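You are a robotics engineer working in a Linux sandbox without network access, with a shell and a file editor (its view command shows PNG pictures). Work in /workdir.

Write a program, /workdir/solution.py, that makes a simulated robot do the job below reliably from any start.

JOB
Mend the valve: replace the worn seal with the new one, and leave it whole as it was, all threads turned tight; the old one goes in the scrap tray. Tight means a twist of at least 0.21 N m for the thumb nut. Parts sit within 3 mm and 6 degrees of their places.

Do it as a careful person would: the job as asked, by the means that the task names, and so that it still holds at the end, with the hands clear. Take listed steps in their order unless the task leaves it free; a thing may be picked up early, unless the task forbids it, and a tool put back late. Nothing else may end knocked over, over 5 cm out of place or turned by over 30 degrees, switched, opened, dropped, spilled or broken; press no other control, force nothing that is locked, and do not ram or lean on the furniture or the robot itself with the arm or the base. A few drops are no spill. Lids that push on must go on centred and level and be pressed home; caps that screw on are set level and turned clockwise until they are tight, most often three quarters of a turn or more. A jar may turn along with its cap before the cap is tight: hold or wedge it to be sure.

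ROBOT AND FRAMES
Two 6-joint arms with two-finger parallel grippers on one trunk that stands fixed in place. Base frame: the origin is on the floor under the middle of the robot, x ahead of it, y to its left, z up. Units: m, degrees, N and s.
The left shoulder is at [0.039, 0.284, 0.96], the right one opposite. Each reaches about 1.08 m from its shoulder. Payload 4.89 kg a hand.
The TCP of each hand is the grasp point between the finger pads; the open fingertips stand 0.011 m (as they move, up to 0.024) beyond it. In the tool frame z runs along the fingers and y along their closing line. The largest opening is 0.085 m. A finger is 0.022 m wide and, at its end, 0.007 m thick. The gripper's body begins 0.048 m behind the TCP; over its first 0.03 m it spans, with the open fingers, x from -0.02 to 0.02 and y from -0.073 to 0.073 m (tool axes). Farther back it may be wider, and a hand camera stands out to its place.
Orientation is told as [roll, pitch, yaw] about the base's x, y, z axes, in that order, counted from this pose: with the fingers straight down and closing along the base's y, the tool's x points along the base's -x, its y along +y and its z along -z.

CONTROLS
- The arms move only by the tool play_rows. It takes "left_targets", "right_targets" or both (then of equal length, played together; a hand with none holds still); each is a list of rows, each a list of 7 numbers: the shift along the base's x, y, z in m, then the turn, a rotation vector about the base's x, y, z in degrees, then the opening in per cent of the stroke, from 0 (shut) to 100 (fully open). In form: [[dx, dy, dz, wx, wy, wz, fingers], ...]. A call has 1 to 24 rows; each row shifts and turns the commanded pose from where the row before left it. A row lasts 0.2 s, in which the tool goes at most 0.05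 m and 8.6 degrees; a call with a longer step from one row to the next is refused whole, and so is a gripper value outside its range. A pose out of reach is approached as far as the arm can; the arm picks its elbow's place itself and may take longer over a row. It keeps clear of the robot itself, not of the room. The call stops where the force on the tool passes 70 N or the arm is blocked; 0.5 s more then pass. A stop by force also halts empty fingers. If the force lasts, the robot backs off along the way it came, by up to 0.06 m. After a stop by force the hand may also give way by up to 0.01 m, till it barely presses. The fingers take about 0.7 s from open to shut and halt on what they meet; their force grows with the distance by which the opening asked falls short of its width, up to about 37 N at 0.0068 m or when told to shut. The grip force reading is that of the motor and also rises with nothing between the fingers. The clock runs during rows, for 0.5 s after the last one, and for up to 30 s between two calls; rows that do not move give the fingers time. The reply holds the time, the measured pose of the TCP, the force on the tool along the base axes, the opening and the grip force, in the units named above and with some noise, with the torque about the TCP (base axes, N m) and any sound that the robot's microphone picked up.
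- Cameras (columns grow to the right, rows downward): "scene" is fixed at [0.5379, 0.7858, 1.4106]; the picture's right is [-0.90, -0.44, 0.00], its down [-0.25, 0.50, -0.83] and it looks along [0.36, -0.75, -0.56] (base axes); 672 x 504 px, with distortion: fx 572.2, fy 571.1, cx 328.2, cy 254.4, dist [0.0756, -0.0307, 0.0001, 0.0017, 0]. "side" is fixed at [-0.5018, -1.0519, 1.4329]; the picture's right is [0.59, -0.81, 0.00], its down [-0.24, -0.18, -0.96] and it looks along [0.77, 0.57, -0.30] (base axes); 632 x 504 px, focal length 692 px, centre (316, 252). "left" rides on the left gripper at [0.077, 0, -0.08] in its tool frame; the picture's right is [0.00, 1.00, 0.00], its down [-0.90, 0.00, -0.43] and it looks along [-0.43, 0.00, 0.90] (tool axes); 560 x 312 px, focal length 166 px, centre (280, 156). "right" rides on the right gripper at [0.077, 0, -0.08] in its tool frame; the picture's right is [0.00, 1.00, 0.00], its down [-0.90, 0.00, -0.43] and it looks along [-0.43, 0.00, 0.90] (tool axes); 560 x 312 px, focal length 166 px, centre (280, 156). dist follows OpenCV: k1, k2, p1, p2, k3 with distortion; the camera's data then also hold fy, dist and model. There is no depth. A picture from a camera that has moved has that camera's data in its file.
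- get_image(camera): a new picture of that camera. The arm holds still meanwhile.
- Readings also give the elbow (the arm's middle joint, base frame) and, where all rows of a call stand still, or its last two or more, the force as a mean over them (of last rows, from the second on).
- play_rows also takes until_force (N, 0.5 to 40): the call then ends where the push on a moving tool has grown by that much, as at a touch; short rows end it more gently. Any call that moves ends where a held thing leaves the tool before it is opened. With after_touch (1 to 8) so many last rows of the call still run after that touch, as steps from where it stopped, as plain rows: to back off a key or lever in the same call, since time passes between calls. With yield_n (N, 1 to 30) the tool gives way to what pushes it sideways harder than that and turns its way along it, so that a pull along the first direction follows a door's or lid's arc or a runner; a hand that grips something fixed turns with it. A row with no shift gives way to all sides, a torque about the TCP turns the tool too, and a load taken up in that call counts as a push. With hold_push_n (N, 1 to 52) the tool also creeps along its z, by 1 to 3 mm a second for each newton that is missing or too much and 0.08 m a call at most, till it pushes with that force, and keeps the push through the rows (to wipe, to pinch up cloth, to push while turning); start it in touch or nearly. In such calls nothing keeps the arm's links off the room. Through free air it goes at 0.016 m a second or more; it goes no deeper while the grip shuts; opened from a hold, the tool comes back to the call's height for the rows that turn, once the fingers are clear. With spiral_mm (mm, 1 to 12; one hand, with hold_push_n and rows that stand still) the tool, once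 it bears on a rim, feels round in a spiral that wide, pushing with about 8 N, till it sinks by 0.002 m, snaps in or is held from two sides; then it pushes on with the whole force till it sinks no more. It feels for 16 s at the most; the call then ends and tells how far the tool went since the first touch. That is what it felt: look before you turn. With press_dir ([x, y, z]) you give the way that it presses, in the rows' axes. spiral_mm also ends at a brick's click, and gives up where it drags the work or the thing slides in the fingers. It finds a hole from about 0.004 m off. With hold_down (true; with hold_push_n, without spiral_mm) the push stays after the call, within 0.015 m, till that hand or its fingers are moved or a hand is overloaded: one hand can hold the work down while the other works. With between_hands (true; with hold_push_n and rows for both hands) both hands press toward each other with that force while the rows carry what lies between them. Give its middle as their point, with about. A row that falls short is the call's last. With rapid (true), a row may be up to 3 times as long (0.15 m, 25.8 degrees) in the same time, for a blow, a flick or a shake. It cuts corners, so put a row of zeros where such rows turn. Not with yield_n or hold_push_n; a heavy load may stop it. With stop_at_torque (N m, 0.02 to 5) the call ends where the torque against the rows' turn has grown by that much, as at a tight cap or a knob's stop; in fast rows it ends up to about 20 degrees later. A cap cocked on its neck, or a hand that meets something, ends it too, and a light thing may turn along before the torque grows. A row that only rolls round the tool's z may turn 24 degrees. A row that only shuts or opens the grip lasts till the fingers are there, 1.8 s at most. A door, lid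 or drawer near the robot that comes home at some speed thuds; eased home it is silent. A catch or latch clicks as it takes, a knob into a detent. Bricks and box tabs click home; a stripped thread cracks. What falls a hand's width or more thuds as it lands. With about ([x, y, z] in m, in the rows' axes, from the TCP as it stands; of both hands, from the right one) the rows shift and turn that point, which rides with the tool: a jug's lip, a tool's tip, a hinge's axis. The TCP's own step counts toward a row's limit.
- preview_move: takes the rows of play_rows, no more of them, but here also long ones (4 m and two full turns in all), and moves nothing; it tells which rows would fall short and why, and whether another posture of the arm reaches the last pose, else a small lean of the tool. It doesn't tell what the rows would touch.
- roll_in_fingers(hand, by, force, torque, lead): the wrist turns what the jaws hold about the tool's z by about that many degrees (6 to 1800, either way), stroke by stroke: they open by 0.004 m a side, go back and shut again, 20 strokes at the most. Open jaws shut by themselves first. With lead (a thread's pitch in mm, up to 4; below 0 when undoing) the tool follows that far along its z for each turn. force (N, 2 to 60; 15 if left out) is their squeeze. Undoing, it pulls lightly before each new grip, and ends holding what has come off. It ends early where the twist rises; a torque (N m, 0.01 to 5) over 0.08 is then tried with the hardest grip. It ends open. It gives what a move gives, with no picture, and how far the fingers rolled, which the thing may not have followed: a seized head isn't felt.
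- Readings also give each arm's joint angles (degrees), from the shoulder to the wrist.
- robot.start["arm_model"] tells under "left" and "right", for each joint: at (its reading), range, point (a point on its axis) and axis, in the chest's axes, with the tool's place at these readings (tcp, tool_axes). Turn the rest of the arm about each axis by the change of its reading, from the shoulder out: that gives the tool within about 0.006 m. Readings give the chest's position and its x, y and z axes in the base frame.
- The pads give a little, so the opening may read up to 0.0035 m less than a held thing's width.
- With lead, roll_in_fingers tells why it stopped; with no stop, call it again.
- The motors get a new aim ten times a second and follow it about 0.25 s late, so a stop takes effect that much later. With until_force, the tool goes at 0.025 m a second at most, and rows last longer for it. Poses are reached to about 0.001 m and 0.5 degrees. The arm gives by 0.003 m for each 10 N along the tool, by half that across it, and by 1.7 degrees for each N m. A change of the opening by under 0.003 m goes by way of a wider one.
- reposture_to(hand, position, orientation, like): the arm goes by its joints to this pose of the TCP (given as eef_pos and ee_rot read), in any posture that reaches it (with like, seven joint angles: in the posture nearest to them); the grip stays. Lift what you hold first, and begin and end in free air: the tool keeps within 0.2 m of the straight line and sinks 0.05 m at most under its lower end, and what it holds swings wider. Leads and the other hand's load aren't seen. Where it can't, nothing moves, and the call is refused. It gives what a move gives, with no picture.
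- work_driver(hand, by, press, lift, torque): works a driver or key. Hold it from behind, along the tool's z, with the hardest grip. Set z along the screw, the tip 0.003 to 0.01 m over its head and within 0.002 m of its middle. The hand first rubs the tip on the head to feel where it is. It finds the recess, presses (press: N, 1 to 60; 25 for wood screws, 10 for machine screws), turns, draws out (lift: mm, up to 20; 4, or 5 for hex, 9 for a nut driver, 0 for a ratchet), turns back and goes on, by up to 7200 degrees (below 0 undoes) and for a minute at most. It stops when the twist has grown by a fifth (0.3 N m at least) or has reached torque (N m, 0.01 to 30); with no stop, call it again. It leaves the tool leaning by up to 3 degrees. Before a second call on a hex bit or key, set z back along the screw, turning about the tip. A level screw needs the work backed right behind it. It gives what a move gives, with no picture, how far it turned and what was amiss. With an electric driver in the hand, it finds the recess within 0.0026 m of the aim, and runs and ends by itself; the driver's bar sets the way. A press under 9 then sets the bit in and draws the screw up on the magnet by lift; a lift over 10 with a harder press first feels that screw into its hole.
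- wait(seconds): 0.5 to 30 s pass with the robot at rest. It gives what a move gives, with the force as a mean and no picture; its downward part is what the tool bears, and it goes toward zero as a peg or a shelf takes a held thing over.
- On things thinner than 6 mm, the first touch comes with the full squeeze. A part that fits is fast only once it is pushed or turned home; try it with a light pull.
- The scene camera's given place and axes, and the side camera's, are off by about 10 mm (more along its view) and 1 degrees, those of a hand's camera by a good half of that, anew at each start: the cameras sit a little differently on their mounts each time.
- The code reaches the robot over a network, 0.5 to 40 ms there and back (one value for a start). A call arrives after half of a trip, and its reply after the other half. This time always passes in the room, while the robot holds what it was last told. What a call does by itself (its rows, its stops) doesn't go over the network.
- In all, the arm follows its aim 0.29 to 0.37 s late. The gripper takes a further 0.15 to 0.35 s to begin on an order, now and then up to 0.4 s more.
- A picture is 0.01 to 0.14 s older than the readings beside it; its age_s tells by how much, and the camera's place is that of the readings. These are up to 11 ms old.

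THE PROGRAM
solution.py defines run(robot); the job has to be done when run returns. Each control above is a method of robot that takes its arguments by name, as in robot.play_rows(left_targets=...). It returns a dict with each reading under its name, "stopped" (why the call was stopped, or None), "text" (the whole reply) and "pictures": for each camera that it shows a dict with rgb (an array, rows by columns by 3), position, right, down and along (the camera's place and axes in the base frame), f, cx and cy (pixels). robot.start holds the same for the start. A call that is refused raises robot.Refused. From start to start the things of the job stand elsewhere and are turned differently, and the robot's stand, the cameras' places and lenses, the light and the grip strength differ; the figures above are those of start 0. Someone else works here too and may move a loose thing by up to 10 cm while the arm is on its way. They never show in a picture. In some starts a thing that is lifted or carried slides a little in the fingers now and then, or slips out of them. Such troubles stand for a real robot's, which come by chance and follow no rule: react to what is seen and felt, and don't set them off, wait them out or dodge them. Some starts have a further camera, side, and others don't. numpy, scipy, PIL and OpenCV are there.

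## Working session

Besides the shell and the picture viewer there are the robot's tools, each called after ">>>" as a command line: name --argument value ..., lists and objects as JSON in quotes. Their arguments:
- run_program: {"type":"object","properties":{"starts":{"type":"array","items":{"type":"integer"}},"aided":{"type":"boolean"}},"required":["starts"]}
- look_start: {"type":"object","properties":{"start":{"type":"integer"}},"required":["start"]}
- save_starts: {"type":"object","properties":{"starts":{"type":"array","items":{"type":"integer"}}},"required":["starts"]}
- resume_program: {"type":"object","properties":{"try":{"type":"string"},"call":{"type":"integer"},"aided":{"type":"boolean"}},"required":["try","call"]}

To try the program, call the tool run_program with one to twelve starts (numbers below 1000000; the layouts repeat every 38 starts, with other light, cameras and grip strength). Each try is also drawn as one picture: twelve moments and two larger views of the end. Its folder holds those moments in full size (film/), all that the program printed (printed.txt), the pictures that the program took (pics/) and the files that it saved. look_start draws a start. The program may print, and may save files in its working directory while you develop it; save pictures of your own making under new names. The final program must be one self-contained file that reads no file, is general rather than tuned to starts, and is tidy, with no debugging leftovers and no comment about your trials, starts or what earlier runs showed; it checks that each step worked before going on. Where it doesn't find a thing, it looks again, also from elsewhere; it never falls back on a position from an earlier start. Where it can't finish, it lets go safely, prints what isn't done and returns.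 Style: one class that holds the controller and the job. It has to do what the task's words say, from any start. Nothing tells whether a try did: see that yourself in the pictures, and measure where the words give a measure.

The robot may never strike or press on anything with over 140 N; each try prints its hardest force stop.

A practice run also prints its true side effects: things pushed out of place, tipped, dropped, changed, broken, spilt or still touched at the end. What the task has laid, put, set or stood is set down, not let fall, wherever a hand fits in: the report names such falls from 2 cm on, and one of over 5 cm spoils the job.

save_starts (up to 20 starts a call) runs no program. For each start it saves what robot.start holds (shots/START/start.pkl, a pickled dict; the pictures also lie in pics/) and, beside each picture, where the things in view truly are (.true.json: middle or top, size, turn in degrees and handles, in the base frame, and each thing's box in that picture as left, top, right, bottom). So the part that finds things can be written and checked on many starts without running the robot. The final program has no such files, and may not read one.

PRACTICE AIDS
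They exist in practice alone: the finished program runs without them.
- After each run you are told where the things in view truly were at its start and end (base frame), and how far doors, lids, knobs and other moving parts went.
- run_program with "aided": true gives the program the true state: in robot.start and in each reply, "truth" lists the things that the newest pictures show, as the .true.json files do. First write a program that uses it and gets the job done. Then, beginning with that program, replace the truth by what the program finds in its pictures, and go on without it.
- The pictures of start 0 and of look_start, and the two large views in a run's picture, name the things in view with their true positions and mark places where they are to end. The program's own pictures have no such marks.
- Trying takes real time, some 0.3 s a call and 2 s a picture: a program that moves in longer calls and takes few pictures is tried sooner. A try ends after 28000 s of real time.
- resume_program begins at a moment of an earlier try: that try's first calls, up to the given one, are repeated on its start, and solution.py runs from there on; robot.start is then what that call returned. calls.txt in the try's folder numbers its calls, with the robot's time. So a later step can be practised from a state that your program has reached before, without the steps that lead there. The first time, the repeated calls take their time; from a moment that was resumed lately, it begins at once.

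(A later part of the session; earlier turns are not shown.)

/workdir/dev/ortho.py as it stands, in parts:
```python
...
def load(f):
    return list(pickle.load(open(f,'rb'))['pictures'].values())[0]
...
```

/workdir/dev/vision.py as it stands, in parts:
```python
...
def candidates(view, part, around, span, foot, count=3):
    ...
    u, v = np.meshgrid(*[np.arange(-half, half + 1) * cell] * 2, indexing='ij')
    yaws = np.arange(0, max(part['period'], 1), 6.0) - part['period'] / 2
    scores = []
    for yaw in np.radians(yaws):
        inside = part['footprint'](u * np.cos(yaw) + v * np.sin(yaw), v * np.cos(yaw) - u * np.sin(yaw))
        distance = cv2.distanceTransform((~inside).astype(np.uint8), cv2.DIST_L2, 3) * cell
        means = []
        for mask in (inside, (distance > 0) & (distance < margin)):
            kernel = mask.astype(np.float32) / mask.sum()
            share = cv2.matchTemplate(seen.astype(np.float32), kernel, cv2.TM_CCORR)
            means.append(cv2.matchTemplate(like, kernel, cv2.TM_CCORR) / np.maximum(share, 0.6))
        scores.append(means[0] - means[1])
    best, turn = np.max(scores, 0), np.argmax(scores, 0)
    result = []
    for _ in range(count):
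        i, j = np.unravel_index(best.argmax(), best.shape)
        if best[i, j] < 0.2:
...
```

```bash
cd /workdir && cat dev/vt.py && echo ------- && cat dev/t1.py && echo ------- && cat dev/base.py && echo ------ && cat dev/e9.py && echo ---- && cat dev/mont.py
```

```text
import sys,pickle,json,glob,time
sys.path.insert(0,'/workdir/dev')
exec(open('/workdir/dev/vision.py').read())
np.set_printoptions(precision=2,suppress=True,linewidth=200)
CAM=np.eye(4)
def hand_from_cam(p):
    v=make_view(p); s=np.hypot(.4306,.9025)
    M=np.eye(4); M[:3,:3]=Rotation.from_matrix(np.column_stack([[0,1,0],[.9025,0,.4306],[.4306,0,-.9025]])).as_matrix(); M[:3,3]=[-.077,0,.0802]
    return v['camera']@np.linalg.inv(M)
def lv(f,opening=None,mount=None):
    r=pickle.load(open(f,'rb')); p=list(r['pictures'].values())[0]
    if opening is None: opening=r['reading'][6] if 'reading' in r else 0.085
    v=make_view(p,hand_from_cam(p),opening); v['rgb']=p['rgb']; v['truth']=r.get('truth')
    if mount is not None: v['camera']=v['camera']@mount
    return v
def draw(v,part,place,sc=3,pad=25,gripper=False):
    idx,tg,n,st=match_edges(v,part,place,v['camera'],1.5)
    px=project(v,apply(place,part['edges'][idx,:3]))
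    im=cv2.resize(((v['rgb']/255.)**.75*255).astype('uint8'),None,fx=sc,fy=sc,interpolation=cv2.INTER_CUBIC)
    for a,b,s in zip(px,tg,st):
        good=s>.6 and np.linalg.norm(a-b)<.8
        cv2.circle(im,tuple(np.round(((a+.5)*sc-.5)*4).astype(int).tolist()),4,(0,255,0) if good else (255,0,0),-1,cv2.LINE_AA,2)
    if pad is None or not len(px): return im
    lo=np.maximum(px.min(0)-pad,0).astype(int)*sc; hi=(px.max(0)+pad).astype(int)*sc
    return im[lo[1]:hi[1],lo[0]:hi[0]]
def sheet(ims,cols,size,out='/workdir/v1.png'):
    rows=(len(ims)+cols-1)//cols; M=np.zeros((rows*size[1],cols*size[0],3),'uint8')
    for k,i in enumerate(ims):
        s=min(size[0]/i.shape[1],size[1]/i.shape[0]); i=cv2.resize(i,(int(i.shape[1]*s),int(i.shape[0]*s)),interpolation=cv2.INTER_AREA if s<1 else cv2.INTER_CUBIC)
        M[k//cols*size[1]:k//cols*size[1]+i.shape[0],k%cols*size[0]:k%cols*size[0]+i.shape[1]]=i
    cv2.imwrite(out,M[:,:,::-1])
def six(T): return np.r_[T[:3,3]*1000,Rotation.from_matrix(T[:3,:3]).as_rotvec(degrees=True)]
def truthV(s):
    c=[t for t in json.load(open(f'/workdir/shots/{s%38}/pics/000_right.true.json'))['things'] if t['name']=='valve cover'][0]['centre']
    return pose(c[0],c[1],.84)
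-------
exec(open('/workdir/dev/vt.py').read())
mounts={}; ims=[]
for s in (0,1,2,11,15,16,25,32):
    V=truthV(s)
    for h in ('right','left'):
        t0=time.time()
        vs=[lv(f'runs/013_start{s}/{h}{i}.pkl') for i in range(7)]
        A=[];b=[];sup=[]
        for v in vs:
            c=max((c for z in np.arange(-.03,.031,.01) for c in candidates(v,CLOSED_VALVE,V[:3,3],.04,.84+z,1)),key=lambda c:c[0])
            P,_,q=fit([v],CLOSED_VALVE,c[1],[.01,.01,.01,0,0,5]); sup.append(q)
            A.append(np.hstack([np.eye(3),-v['camera'][:3,:3]])); b.append(P[:3,3])
        x=np.linalg.lstsq(np.vstack(A),np.concatenate(b),rcond=None)[0]
        M0=pose(*x[3:])
        for v in vs: v['camera']=v['camera']@M0
        P,M,q=fit(vs,CLOSED_VALVE,pose(*x[:3]),[.01,.01,.01,0,0,5],mount_spread=[.01]*3+[1]*3)
        print(s,h,'err',six(np.linalg.inv(V)@P)[[0,1,2,5]],'mount',six(M0@M),round(q,2),np.array(sup),round(time.time()-t0,1))
        mounts[s,h]=M0@M
        if h=='right':
            v=vs[1+len(ims)%6]; v['camera']=v['camera']@M; ims.append(draw(v,CLOSED_VALVE,P,pad=10))
pickle.dump(mounts,open('dev/mounts.pkl','wb')); sheet(ims,4,(480,440))
-------
import numpy as np, pickle, json
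from scipy.spatial.transform import Rotation as Rot
R0=np.diag([-1.,1.,-1.])
def ori(yaw=0,tilt=0,roll=0):
    return Rot.from_euler('z',yaw,degrees=True).as_matrix()@Rot.from_euler('y',-tilt,degrees=True).as_matrix()@Rot.from_euler('z',roll,degrees=True).as_matrix()@R0
class D:
    def __init__(s,robot):
        s.r=robot; s.last=robot.start; s.op={h:min(100,robot.start[h+'_opening']/0.085*100) for h in('left','right')}; s.n=0; s.log=[]
        for h in s.op:
            if robot.start[h+'_grasp_force']>8: s.op[h]=0
    def pose(s,h):
        return np.array(s.last[h+'_eef_pos']),Rot.from_euler('xyz',s.last[h+'_ee_rot'],degrees=True).as_matrix()@R0
    def show(s,h,tag=''):
        l=s.last
        print(tag,'t',l['time'],l[h+'_eef_pos'],l[h+'_ee_rot'],'F',l[h+'_force'],'T',l[h+'_torque'],'op',l[h+'_opening'],l[h+'_grasp_force'],'stop',(l['stopped'] or '')[:70],[x[:150] for x in s.extra() if x!=l['stopped']])
    def extra(s):
        return [x for x in s.last['text'].split('\n') if not x.startswith(('left_','right_','chest','time')) and 'joints allow' not in x]
    def rows(s,h,rows,**k):
        s.last=s.r.play_rows(**{h+'_targets':[[float(v) for v in r] for r in rows]},**k); return s.last
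    def move(s,h,p=None,R=None,op=None,step=0.04,astep=8,tag=None,**k):
        if op is not None: s.op[h]=op
        p0,Q=s.pose(h)
        d=np.zeros(3) if p is None else np.array(p)-p0
        w=np.zeros(3) if R is None else Rot.from_matrix(R@Q.T).as_rotvec(degrees=True)
        if np.linalg.norm(w)>120 and np.trace(Q@R0)<2.5 and np.trace(R@R0)<2.5:
            s.move(h,p0+d/2,ori(0),step=step); return s.move(h,p,R,step=step,tag=tag,**k)
        n=max(1,int(np.ceil(max(np.linalg.norm(d)/step,np.linalg.norm(w)/astep))))
        rows=[[*(d/n),*(w/n),s.op[h]]]*n
        for i in range(0,n,24):
            s.rows(h,rows[i:i+24],**k)
            if s.last['stopped']: break
        if tag is not None: s.show(h,tag)
    def go(s,h,p,R=None,**k):
        tag=k.pop('tag',None)
        s.move(h,p,R,**k)
        if np.linalg.norm(s.pose(h)[0]-p)>0.0007: s.move(h,p,R)
        if tag is not None: s.show(h,tag)
    def by(s,h,d,**k): s.move(h,s.pose(h)[0]+np.array(d),**k)
    def grip(s,h,op,tag='grip'):
        s.op[h]=op; s.rows(h,[[0,0,0,0,0,0,op]]); s.rows(h,[[0,0,0,0,0,0,op]]*3); s.show(h,tag)
    def pic(s,cam,name):
        r=s.r.get_image(camera=cam); s.last={**s.last,'truth':r.get('truth',[])}
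        pickle.dump(r,open(f'{name}.pkl','wb'))
        return r
    def truth(s,names=None):
        for t in s.last.get('truth',[]):
            if names is None or t['name'] in names: print('   ',t['name'],t.get('centre'),t.get('size'),t.get('yaw'),t.get('tilt'),t.get('foot_top_z'))
    def fine(s,h,p,R=None,tag=None,tol=0.0003):
        s.move(h,p,R)
        for i in range(4):
            if np.linalg.norm((s.pose(h)[0]-p)[:2])<tol: break
            s.move(h,p,R if i==0 else None)
        if tag: s.show(h,tag)
    def play(s,h,name,f=3,turn=False):
        p0,R=s.pose(h); out=[]
        for dv in ([1,0,0],[-1,0,0],[0,1,0],[0,-1,0]):
            s.rows(h,[[*(np.array(dv)*0.0005),0,0,0,s.op[h]]]*12,until_force=f)
            out.append((round(float((s.pose(h)[0]-p0)@dv*1000),1),round(float(np.array(s.last[h+'_force'])@dv),1)))
            s.fine(h,p0)
        print('play',name,out)
    def find(s,name,near=None):
        c=[t for t in s.last['truth'] if t['name']==name and 'centre' in t]
        if near is not None: c.sort(key=lambda t:np.linalg.norm(np.array(t['centre'][:2])-near[:2]))
        return c[0]
------
def run(robot):
    d=D(robot)
    T={t['name']:t for t in robot.start['truth']}
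    V=np.array(T['valve cover']['centre']); V[2]=0.84
    S=np.array(T['new seal']['centre'])
    d.move('left',[0.5,0.45,1.15])
    for h in ('right','left'):
        for i,(p,y,t) in enumerate([((0,0,.2),0,0),((0,0,.1),0,0),((0,0,.1),80,0),((0.07,0,.09),0,0),((0,0,.1),-80,0),((0,0,.11),0,28),((0.03,0,.1),0,-20)]):
            d.move(h,V+p,ori(y,t)); r=d.pic(h,'tmp'); pickle.dump(dict(r,reading=d.last[h+'_eef_pos']+d.last[h+'_ee_rot']+[d.last[h+'_opening']]),open(f'{h}{i}.pkl','wb'))
        sg=1 if h=='left' else -1
        d.move(h,V+[0,0,.2],ori(0))
        d.move(h,V+[0.05,sg*0.33,.2],ori(0)); r=d.pic(h,'tmp'); pickle.dump(dict(r,reading=d.last[h+'_eef_pos']+d.last[h+'_ee_rot']+[d.last[h+'_opening']]),open(f'{h}7.pkl','wb'))
        d.truth(['leaflet'])
        if h=='left':
            print(robot.preview_move(left_targets=[[0.5,0,0,0,0,0,50]]))
            d.move(h,[min(S[0],.93),S[1],1.04],op=50); d.move(h,[min(S[0],.93),S[1],.83]); r=d.pic(h,'tmp'); pickle.dump(dict(r,reading=d.last[h+'_eef_pos']+d.last[h+'_ee_rot']+[d.last[h+'_opening']]),open(f'{h}8.pkl','wb'))
            d.by(h,[0,0,.2])
        d.move(h,[0.5,sg*0.45,1.15]); d.grip(h,0)
----
import sys,pickle,numpy as np,cv2
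# mont.py out cols scale gamma files...
out,cols,sc,g=sys.argv[1],int(sys.argv[2]),float(sys.argv[3]),float(sys.argv[4])
ims=[]
for f in sys.argv[5:]:
    crop=None
    if ':' in f: f,c=f.split(':'); crop=[int(v) for v in c.split(',')]
    if f.endswith('.pkl'): im=list(pickle.load(open(f,'rb'))['pictures'].values())[0]['rgb']
    else: im=cv2.imread(f)[:,:,::-1]
    if crop: im=im[crop[1]:crop[3],crop[0]:crop[2]]
    im=cv2.resize(np.ascontiguousarray(im),None,fx=sc,fy=sc,interpolation=cv2.INTER_CUBIC)
    im=((im/255.)**g*255).astype('uint8')
    cv2.putText(im,f.split('/')[-1],(4,14),0,0.5,(0,255,0),1)
    ims.append(im)
H=max(i.shape[0] for i in ims);W=max(i.shape[1] for i in ims)
rows=(len(ims)+cols-1)//cols
M=np.zeros((H*rows,W*cols,3),'uint8')
for k,i in enumerate(ims): M[k//cols*H:k//cols*H+i.shape[0],k%cols*W:k%cols*W+i.shape[1]]=i
cv2.imwrite(out,M[:,:,::-1])
```

```bash
cd /workdir && sed -i 's|kernel = mask.astype(np.float32) / mask.sum()|kernel = (mask / mask.sum()).astype(np.float32)|' dev/vision.py && python dev/t1.py
```

```text
0 right err [ 0.39  0.1   0.3  -0.06] mount [ 4.94  6.39 16.03  0.31  0.35  0.01] 0.88 [0.91 0.69 0.87 0.51 0.89 0.89 0.9 ] 1.2
0 left err [ 0.31 -0.13  0.15  0.1 ] mount [ 0.4  -1.69  3.2  -0.06 -0.05  0.04] 0.89 [0.92 0.95 0.89 0.93 0.88 0.88 0.92] 0.9
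1 right err [ 0.83 -1.15  1.03  0.1 ] mount [ 0.02  0.47  0.58  0.19 -0.31  0.93] 0.9 [0.93 0.93 0.91 0.53 0.91 0.54 0.92] 0.9
1 left err [ 0.24 -0.93  0.7  -0.06] mount [ 3.72  1.21 -0.97 -0.29  0.03 -0.1 ] 0.86 [0.92 0.9  0.87 0.9  0.85 0.85 0.9 ] 0.9
2 right err [-0.58 -1.39  0.11  0.11] mount [-5.64 -3.27  5.11  0.13  0.37  0.17] 0.81 [0.86 0.81 0.81 0.84 0.83 0.73 0.82] 0.9
2 left err [-0.6  -0.33 -0.01 -0.04] mount [-2.2  -3.31  1.36  0.21 -0.52  0.2 ] 0.89 [0.91 0.92 0.9  0.82 0.88 0.89 0.92] 0.9
11 right err [ 0.79  0.34  0.47 -0.02] mount [-1.22 -0.73  0.55 -0.11  0.16 -0.33] 0.84 [0.89 0.85 0.82 0.41 0.88 0.66 0.9 ] 1.0
11 left err [ 0.45 -0.28 -0.18 -0.17] mount [-2.01  0.54  7.28  0.24 -0.13  0.02] 0.84 [0.89 0.88 0.84 0.86 0.83 0.74 0.87] 0.9
15 right err [-1.03 -0.64  0.67 -0.08] mount [ 0.48  0.28  9.06 -0.26 -0.36  0.35] 0.84 [0.9  0.86 0.83 0.87 0.87 0.78 0.88] 1.1
15 left err [-0.45  0.15  0.23  0.31] mount [ 2.49 -2.43 12.12 -0.44 -0.38  0.52] 0.79 [0.87 0.54 0.8  0.76 0.84 0.73 0.85] 1.0
16 right err [ 0.18 -0.89  0.38 -0.08] mount [-4.15  8.11 -0.27 -1.08 -0.58  0.43] 0.88 [0.93 0.88 0.83 0.86 0.84 0.83 0.88] 0.9
16 left err [-0.13 -0.81 -0.22 -0.11] mount [-2.04 -2.33 10.53  0.52 -0.13  0.48] 0.72 [0.76 0.73 0.77 0.66 0.74 0.68 0.74] 1.1
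25 right err [-0.46  0.06  0.81  0.28] mount [ 1.54  0.85  1.09  0.41  0.02 -0.22] 0.86 [0.9  0.9  0.86 0.38 0.88 0.53 0.89] 1.1
25 left err [-0.03  0.39  0.94  0.08] mount [-2.51 -6.11  3.81  0.1  -0.07 -0.21] 0.86 [0.92 0.95 0.9  0.89 0.89 0.88 0.93] 1.1
32 right err [ 0.92 -0.59  0.26 -0.01] mount [-2.55 -2.24 -5.07  0.53  0.49  0.17] 0.87 [0.87 0.87 0.82 0.84 0.85 0.76 0.88] 1.1
32 left err [ 0.43 -0.87  0.39  0.3 ] mount [-3.51  2.81  6.25  0.07 -0.45  0.08] 0.9 [0.91 0.92 0.92 0.91 0.9  0.6  0.93] 1.0
```

View /workdir/v1.png

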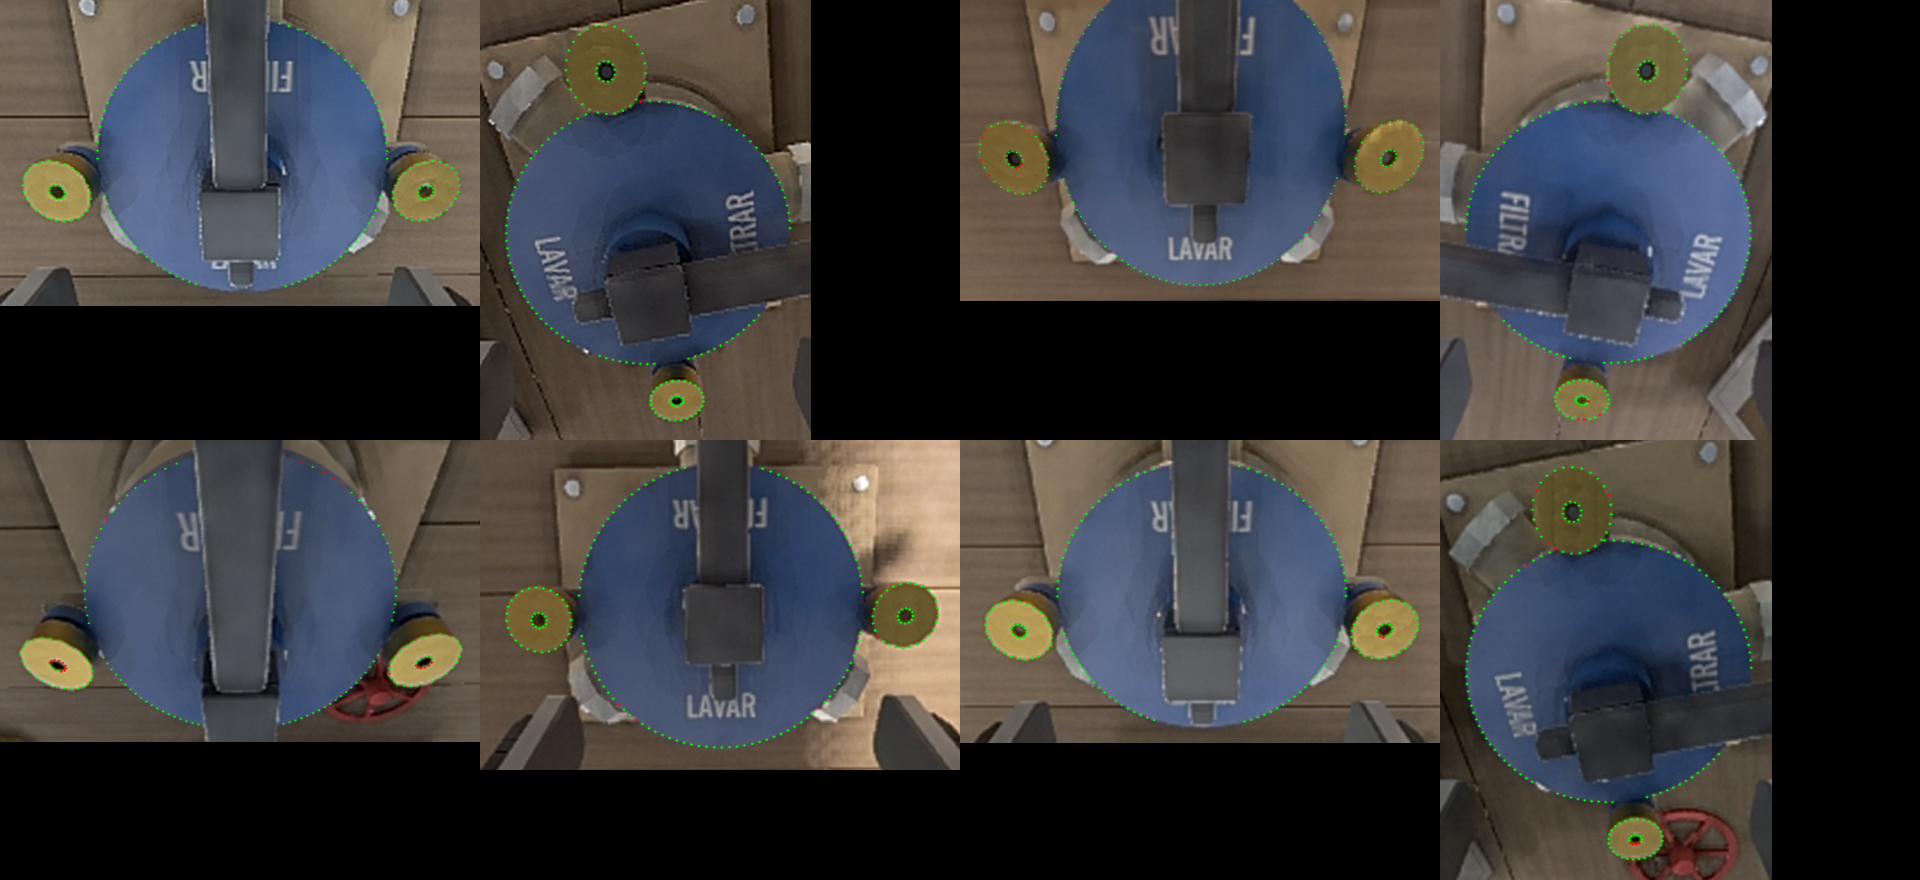

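```bash
cd /workdir && python - <<'E'
import pickle,json
for s in (0,1,2,11,15,16,25,32):
    r=pickle.load(open(f'runs/013_start{s}/right1.pkl','rb'))
    print(s,[(t['name'],t.get('centre'),t.get('yaw')) for t in r['truth'] if 'valve' in t['name'] or 'nut' in t['name'] or 'handle' in t['name']], r['reading'], r['pictures']['right']['position'], r['pictures']['right'].get('age_s'))
print(r['truth'])
print({k:v for k,v in r['pictures']['right'].items() if k!='rgb'})
E
ls runs/004_start0 runs/005* runs/007* runs/008* runs/009* runs/010* runs/011*; cat dev/e2.py dev/e4.py dev/e5.py | head -150
```

```text
0 [('valve cover', [0.75, -0.1, 0.854], -90.0), ('valve handle', [0.722, -0.1, 0.886], -90.0), ('thumb nut', [0.75, -0.02, 0.857], -90.0), ('thumb nut', [0.75, -0.18, 0.857], -90.0)] [0.7515, -0.1013, 0.9431, 0.0, 0.0, 0.0, 0.0852] [ 0.6746 -0.1005  1.0234] 0.079
1 [('valve cover', [0.75, -0.05, 0.854], -90.0), ('valve handle', [0.722, -0.05, 0.886], -90.0), ('thumb nut', [0.75, 0.03, 0.857], -90.0), ('thumb nut', [0.75, -0.13, 0.857], -90.0)] [0.7497, -0.0499, 0.9407, 0.0, 0.0, -0.1, 0.0853] [ 0.673  -0.0504  1.0212] 0.034
2 [('valve cover', [0.75, 0.0, 0.854], -90.0), ('valve handle', [0.722, 0.0, 0.886], -90.0), ('thumb nut', [0.75, 0.08, 0.857], -90.0), ('thumb nut', [0.75, -0.08, 0.857], -90.0)] [0.7516, -0.0017, 0.9401, 0.0, 0.0, 0.0, 0.0854] [ 0.6744 -0.0024  1.0206] 0.123
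11 [('valve cover', [0.75, 0.0, 0.854], -90.0), ('valve handle', [0.722, 0.0, 0.886], -90.0), ('thumb nut', [0.75, 0.08, 0.857], -90.0), ('thumb nut', [0.75, -0.08, 0.857], -90.0)] [0.7474, -0.0023, 0.9398, 0.0, 0.0, 0.0, 0.0853] [ 0.6714 -0.0021  1.0208] 0.043
15 [('valve cover', [0.75, 0.0, 0.854], -90.0), ('valve handle', [0.722, 0.0, 0.886], -90.0), ('thumb nut', [0.75, 0.08, 0.857], -90.0), ('thumb nut', [0.75, -0.08, 0.857], -90.0)] [0.7486, -0.0024, 0.941, 0.0, 0.0, 0.0, 0.085] [ 0.6709 -0.0029  1.0217] 0.033
16 [('valve cover', [0.75, 0.0, 0.854], -90.0), ('valve handle', [0.722, 0.0, 0.886], -90.0), ('thumb nut', [0.75, 0.08, 0.857], -90.0), ('thumb nut', [0.75, -0.08, 0.857], -90.0)] [0.7506, 0.0005, 0.9414, 0.0, 0.0, 0.0, 0.0853] [6.7260e-01 1.0000e-04 1.0213e+00] 0.034
25 [('valve cover', [0.75, 0.0, 0.854], -90.0), ('valve handle', [0.722, 0.0, 0.886], -90.0), ('thumb nut', [0.75, 0.08, 0.857], -90.0), ('thumb nut', [0.75, -0.08, 0.857], -90.0)] [0.7492, -0.0004, 0.9404, 0.0, 0.0, 0.0, 0.0854] [ 6.7160e-01 -3.0000e-04  1.0208e+00] 0.112
32 [('valve cover', [0.8, -0.1, 0.854], -90.0), ('valve handle', [0.772, -0.1, 0.886], -90.0), ('thumb nut', [0.8, -0.02, 0.857], -90.0), ('thumb nut', [0.8, -0.18, 0.857], -90.0)] [0.8001, -0.1003, 0.94, -0.1, 0.0, 0.0, 0.0852] [ 0.7238 -0.0998  1.0204] 0.018
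[{'name': 'new seal', 'centre': [0.768, 0.131, 0.75], 'size': [0.106, 0.106, 0.02], 'yaw': -129.0, 'tilt': 0, 'foot_top_z': [0.74, 0.76]}, {'name': 'valve cover', 'centre': [0.8, -0.1, 0.854], 'size': [0.187, 0.136, 0.029], 'yaw': -90.0, 'tilt': 0, 'foot_top_z': [0.84, 0.869]}, {'name': 'valve handle', 'centre': [0.772, -0.1, 0.886], 'size': [0.028, 0.115, 0.026], 'yaw': -90.0, 'tilt': 2, 'foot_top_z': [0.871, 0.902]}, {'name': 'thumb nut', 'centre': [0.8, -0.02, 0.857], 'size': [0.029, 0.029, 0.017], 'yaw': -90.0, 'tilt': 0, 'foot_top_z': [0.849, 0.866]}, {'name': 'thumb nut', 'centre': [0.8, -0.18, 0.857], 'size': [0.029, 0.029, 0.017], 'yaw': -90.0, 'tilt': 0, 'foot_top_z': [0.849, 0.866]}, {'name': 'scrap tray', 'top': [1.09, -0.43, 0.744], 'size': [0.14, 0.14], 'yaw': -90.0}, {'name': 'leaflet', 'centre': [1.072, -0.077, 0.873], 'size': [0.42, 0.193, 0.265], 'yaw': -83.0, 'tilt': 0, 'foot_top_z': [0.74, 1.005]}]
{'position': array([ 0.7238, -0.0998,  1.0204]), 'right': array([-0.    ,  1.    , -0.0041]), 'down': array([0.9022, 0.0018, 0.4313]), 'along': array([ 0.4313, -0.0037, -0.9022]), 'f': 166.5, 'cx': 280.0, 'cy': 156.0, 'age_s': 0.018}
runs/004_start0:
a0.pkl
a1.pkl
a2.pkl
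a3.pkl
a4.pkl
a5.pkl
a6.pkl
a7.pkl
a8.pkl
a9.pkl
calls.txt
film
film.png
pics
printed.txt
solution.py

runs/005_start0:
b0.pkl
b1.pkl
b2_0.pkl
b2_1.pkl
b2_2.pkl
b2_3.pkl
b2_4.pkl
b2_5.pkl
b2_6.pkl
calls.txt
film
film.png
pics
printed.txt
solution.py

runs/007_start0:
c0.pkl
c1.pkl
c10.pkl
c11.pkl
c11s.pkl
c12.pkl
c13.pkl
c2.pkl
c3.pkl
c4.pkl
c5.pkl
c6.pkl
c6s.pkl
c7.pkl
c8.pkl
c9.pkl
calls.txt
film
film.png
pics
printed.txt
solution.py

runs/008_start0:
calls.txt
d0.pkl
d1.pkl
d10.pkl
d1s.pkl
d1t.pkl
d2.pkl
d3.pkl
d4.pkl
d4t.pkl
d5.pkl
d6.pkl
d7.pkl
d8.pkl
d9.pkl
film
film.png
pics
printed.txt
solution.py

runs/009_start0:
calls.txt
e0.pkl
e1.pkl
e2.pkl
e3.pkl
e4.pkl
e5.pkl
e6.pkl
film
film.png
pics
printed.txt
solution.py

runs/010_start0:
calls.txt
f0.pkl
f2.pkl
f3.pkl
f4.pkl
f5.pkl
f6_0.pkl
f6_1.pkl
f6_2.pkl
f6_3.pkl
f6_4.pkl
film
film.png
pics
printed.txt
solution.py

runs/011_start0:
calls.txt
film
film.png
g0.pkl
g1.pkl
g2.pkl
g3.pkl
g4.pkl
g5.pkl
g6.pkl
pics
printed.txt
solution.py
tmp.pkl
def run(robot):
    d=D(robot); h='right'
    V=np.array([0.75,-0.1,0])
    N=V+[0,-0.08,0]
    d.go(h,N+[0,0,0.92],ori(0),op=55,tag='above'); d.pic(h,'b0')
    d.go(h,N+[0,0,0.8755],ori(0),step=0.01,tag='at')
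    d.grip(h,0); d.pic(h,'b1')
    for i in range(8):
        d.last=robot.roll_in_fingers(hand=h,by=-360,force=30,lead=-1.25); d.show(h,'roll')
        d.pic(h,f'b2_{i}'); d.truth(['thumb nut'])
        if d.last[h+'_grasp_force']>5: break
def run(robot):
    d=D(robot); h='right'
    V=np.array([0.75,-0.1,0])
    for tgt in ([0.75,-0.1,0.95],[0.73,-0.12,0.93],[0.75,-0.1,0.93]):
        d.move(h,tgt,ori(0),tag='mv')
        for i in range(2): d.rows(h,[[0,0,0,0,0,0,100]]*3); d.show(h,'  hold')
        for i in range(3): d.move(h,tgt,ori(0),tag='  fix')
    T=35
    d.go(h,V+[-0.012,0,0.93],ori(0,T),op=50,tag='tilt'); d.pic(h,'d0')
    d.go(h,V+[-0.012,0,0.86],ori(0,T),tag='tilt'); 
    d.by(h,[0,0,-0.025],until_force=3,step=0.004,tag='down')
    d.by(h,[0,0,0.003]); d.pic(h,'d1'); d.pic('scene','d1s'); d.pic('side','d1t')
    d.grip(h,0); d.pic(h,'d2')
    d.by(h,[0,0,0.07],step=0.01,tag='up'); d.pic(h,'d3'); d.truth(['worn seal'])
    d.go(h,[0.95,-0.2,0.92],tag='via')
    d.go(h,[1.02,-0.43,0.90],tag='via')
    d.go(h,[1.02,-0.43,0.80],tag='over'); d.pic(h,'d4'); d.truth(['worn seal'])
    for x in (0.04,0.06,0.07,0.08,0.1): print(x,robot.preview_move(right_targets=[[x,0.2,-0.02,0,0,0,0]])['text'][:300])
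    d.by(h,[0,0,-0.04],until_force=3,step=0.004,tag='down'); d.pic('side','d4t')
    d.grip(h,50); d.by(h,[0,0,0.06]); d.pic(h,'d5'); d.truth(['worn seal','scrap tray'])
    d.go(h,[0.7,-0.4,1.0],ori(0))
    h='left'
    S=np.array([0.906,0.36,0])
    d.go(h,S+[0.03,0,0.90],ori(-13),op=50); d.pic(h,'d6')
    d.go(h,S+[0,0,0.79],ori(-13),tag='over'); d.pic(h,'d7')
    d.go(h,S+[0,0,0.77],ori(-13),tag='at')
    d.grip(h,0); d.by(h,[0,0,0.15],tag='up'); d.pic(h,'d8'); d.truth(['new seal'])
    d.go(h,V+[0,0,0.92],ori(30)); d.pic(h,'d9'); d.truth(['new seal'])
    d.go(h,V+[0,0,0.88],ori(30),tag='over')
    d.by(h,[0,0,-0.05],until_force=3,step=0.004,tag='down')
    d.grip(h,50); d.by(h,[0,0,0.06]); d.pic(h,'d10'); d.truth(['new seal'])
    d.go(h,[0.6,0.35,1.1],ori(0))
def run(robot):
    d=D(robot); h='right'
    V=np.array([0.75,-0.1,0])
    # loose nut from the cover's ear to the table
    d.go(h,[0.701,-0.371,0.86],ori(0),op=55); d.fine(h,np.array([0.701,-0.371,0.7755]),ori(0)); d.grip(h,0)
    d.by(h,[0,0,0.06]); d.go(h,[0.75,-0.27,0.835]); d.go(h,[0.75,-0.27,0.78]); d.by(h,[0,0,-0.03],until_force=3,step=0.004,tag='down'); d.grip(h,55); d.by(h,[0,0,0.1])
    # rotor
    P=np.array([0.849,-0.299,0])
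    d.go(h,P+[0.06,0,0.88],ori(0),op=40); d.pic(h,'e0'); d.truth(['valve rotor'])
    d.go(h,P+[0,0,0.86]); d.fine(h,P+[0,0,0.8195],ori(0)); d.grip(h,0)
    d.by(h,[0,0,0.13]); d.go(h,V+[0,0,0.95],ori(0)); d.pic(h,'e1'); d.truth(['valve rotor'])
    d.fine(h,V+[0,0,0.925],ori(0),tag='over')
    d.by(h,[0,0,-0.04],until_force=3,step=0.004,tag='down'); d.pic(h,'e2'); d.truth(['valve rotor','new seal'])
    d.by(h,[0,0,0.002]); d.play(h,'rotor')
    d.fine(h,V+[0,0,0.8985]); d.by(h,[0,0,-0.01],until_force=3,step=0.002,tag='down')
    d.grip(h,40); d.by(h,[0,0,0.06]); d.pic(h,'e3'); d.truth(['valve rotor','new seal'])
    # cover
    P=np.array([0.7,-0.452,0])
    d.go(h,P+[0.06,0,0.95],ori(0),op=70); d.go(h,P+[0.06,0,0.83]); d.pic(h,'e4'); c=d.find('valve cover'); d.truth(['valve cover'])
    P[:2]=c['centre'][:2]
    d.go(h,P+[0,0,0.83]); d.fine(h,P+[0,0,0.775],ori(c['yaw']+90)); d.grip(h,0)
    d.by(h,[0,0,0.17]); d.go(h,V+[0,0,0.945],ori(0)); d.pic(h,'e5'); d.truth(['valve cover']); c=d.find('valve cover')
    R=ori(-(c['yaw']+90))
    d.fine(h,V+[0,0,0.935],R,tag='over')
    for z in (0.92,0.91,0.90,0.893,0.886,0.878,0.872):
        d.move(h,V+[0,0,z],until_force=4,step=0.003,tag='down')
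        if d.last['stopped']: break
        if z in(0.90,0.886): d.play(h,f'cover{z}')
    d.pic(h,'e6'); d.truth(['valve cover','valve rotor'])
```

```bash
cd /workdir && python dev/mont.py v1.png 4 0.88 0.75 runs/004_start0/a{0..9}.pkl runs/007_start0/c{0..13}.pkl
```

```text
(no output)
```

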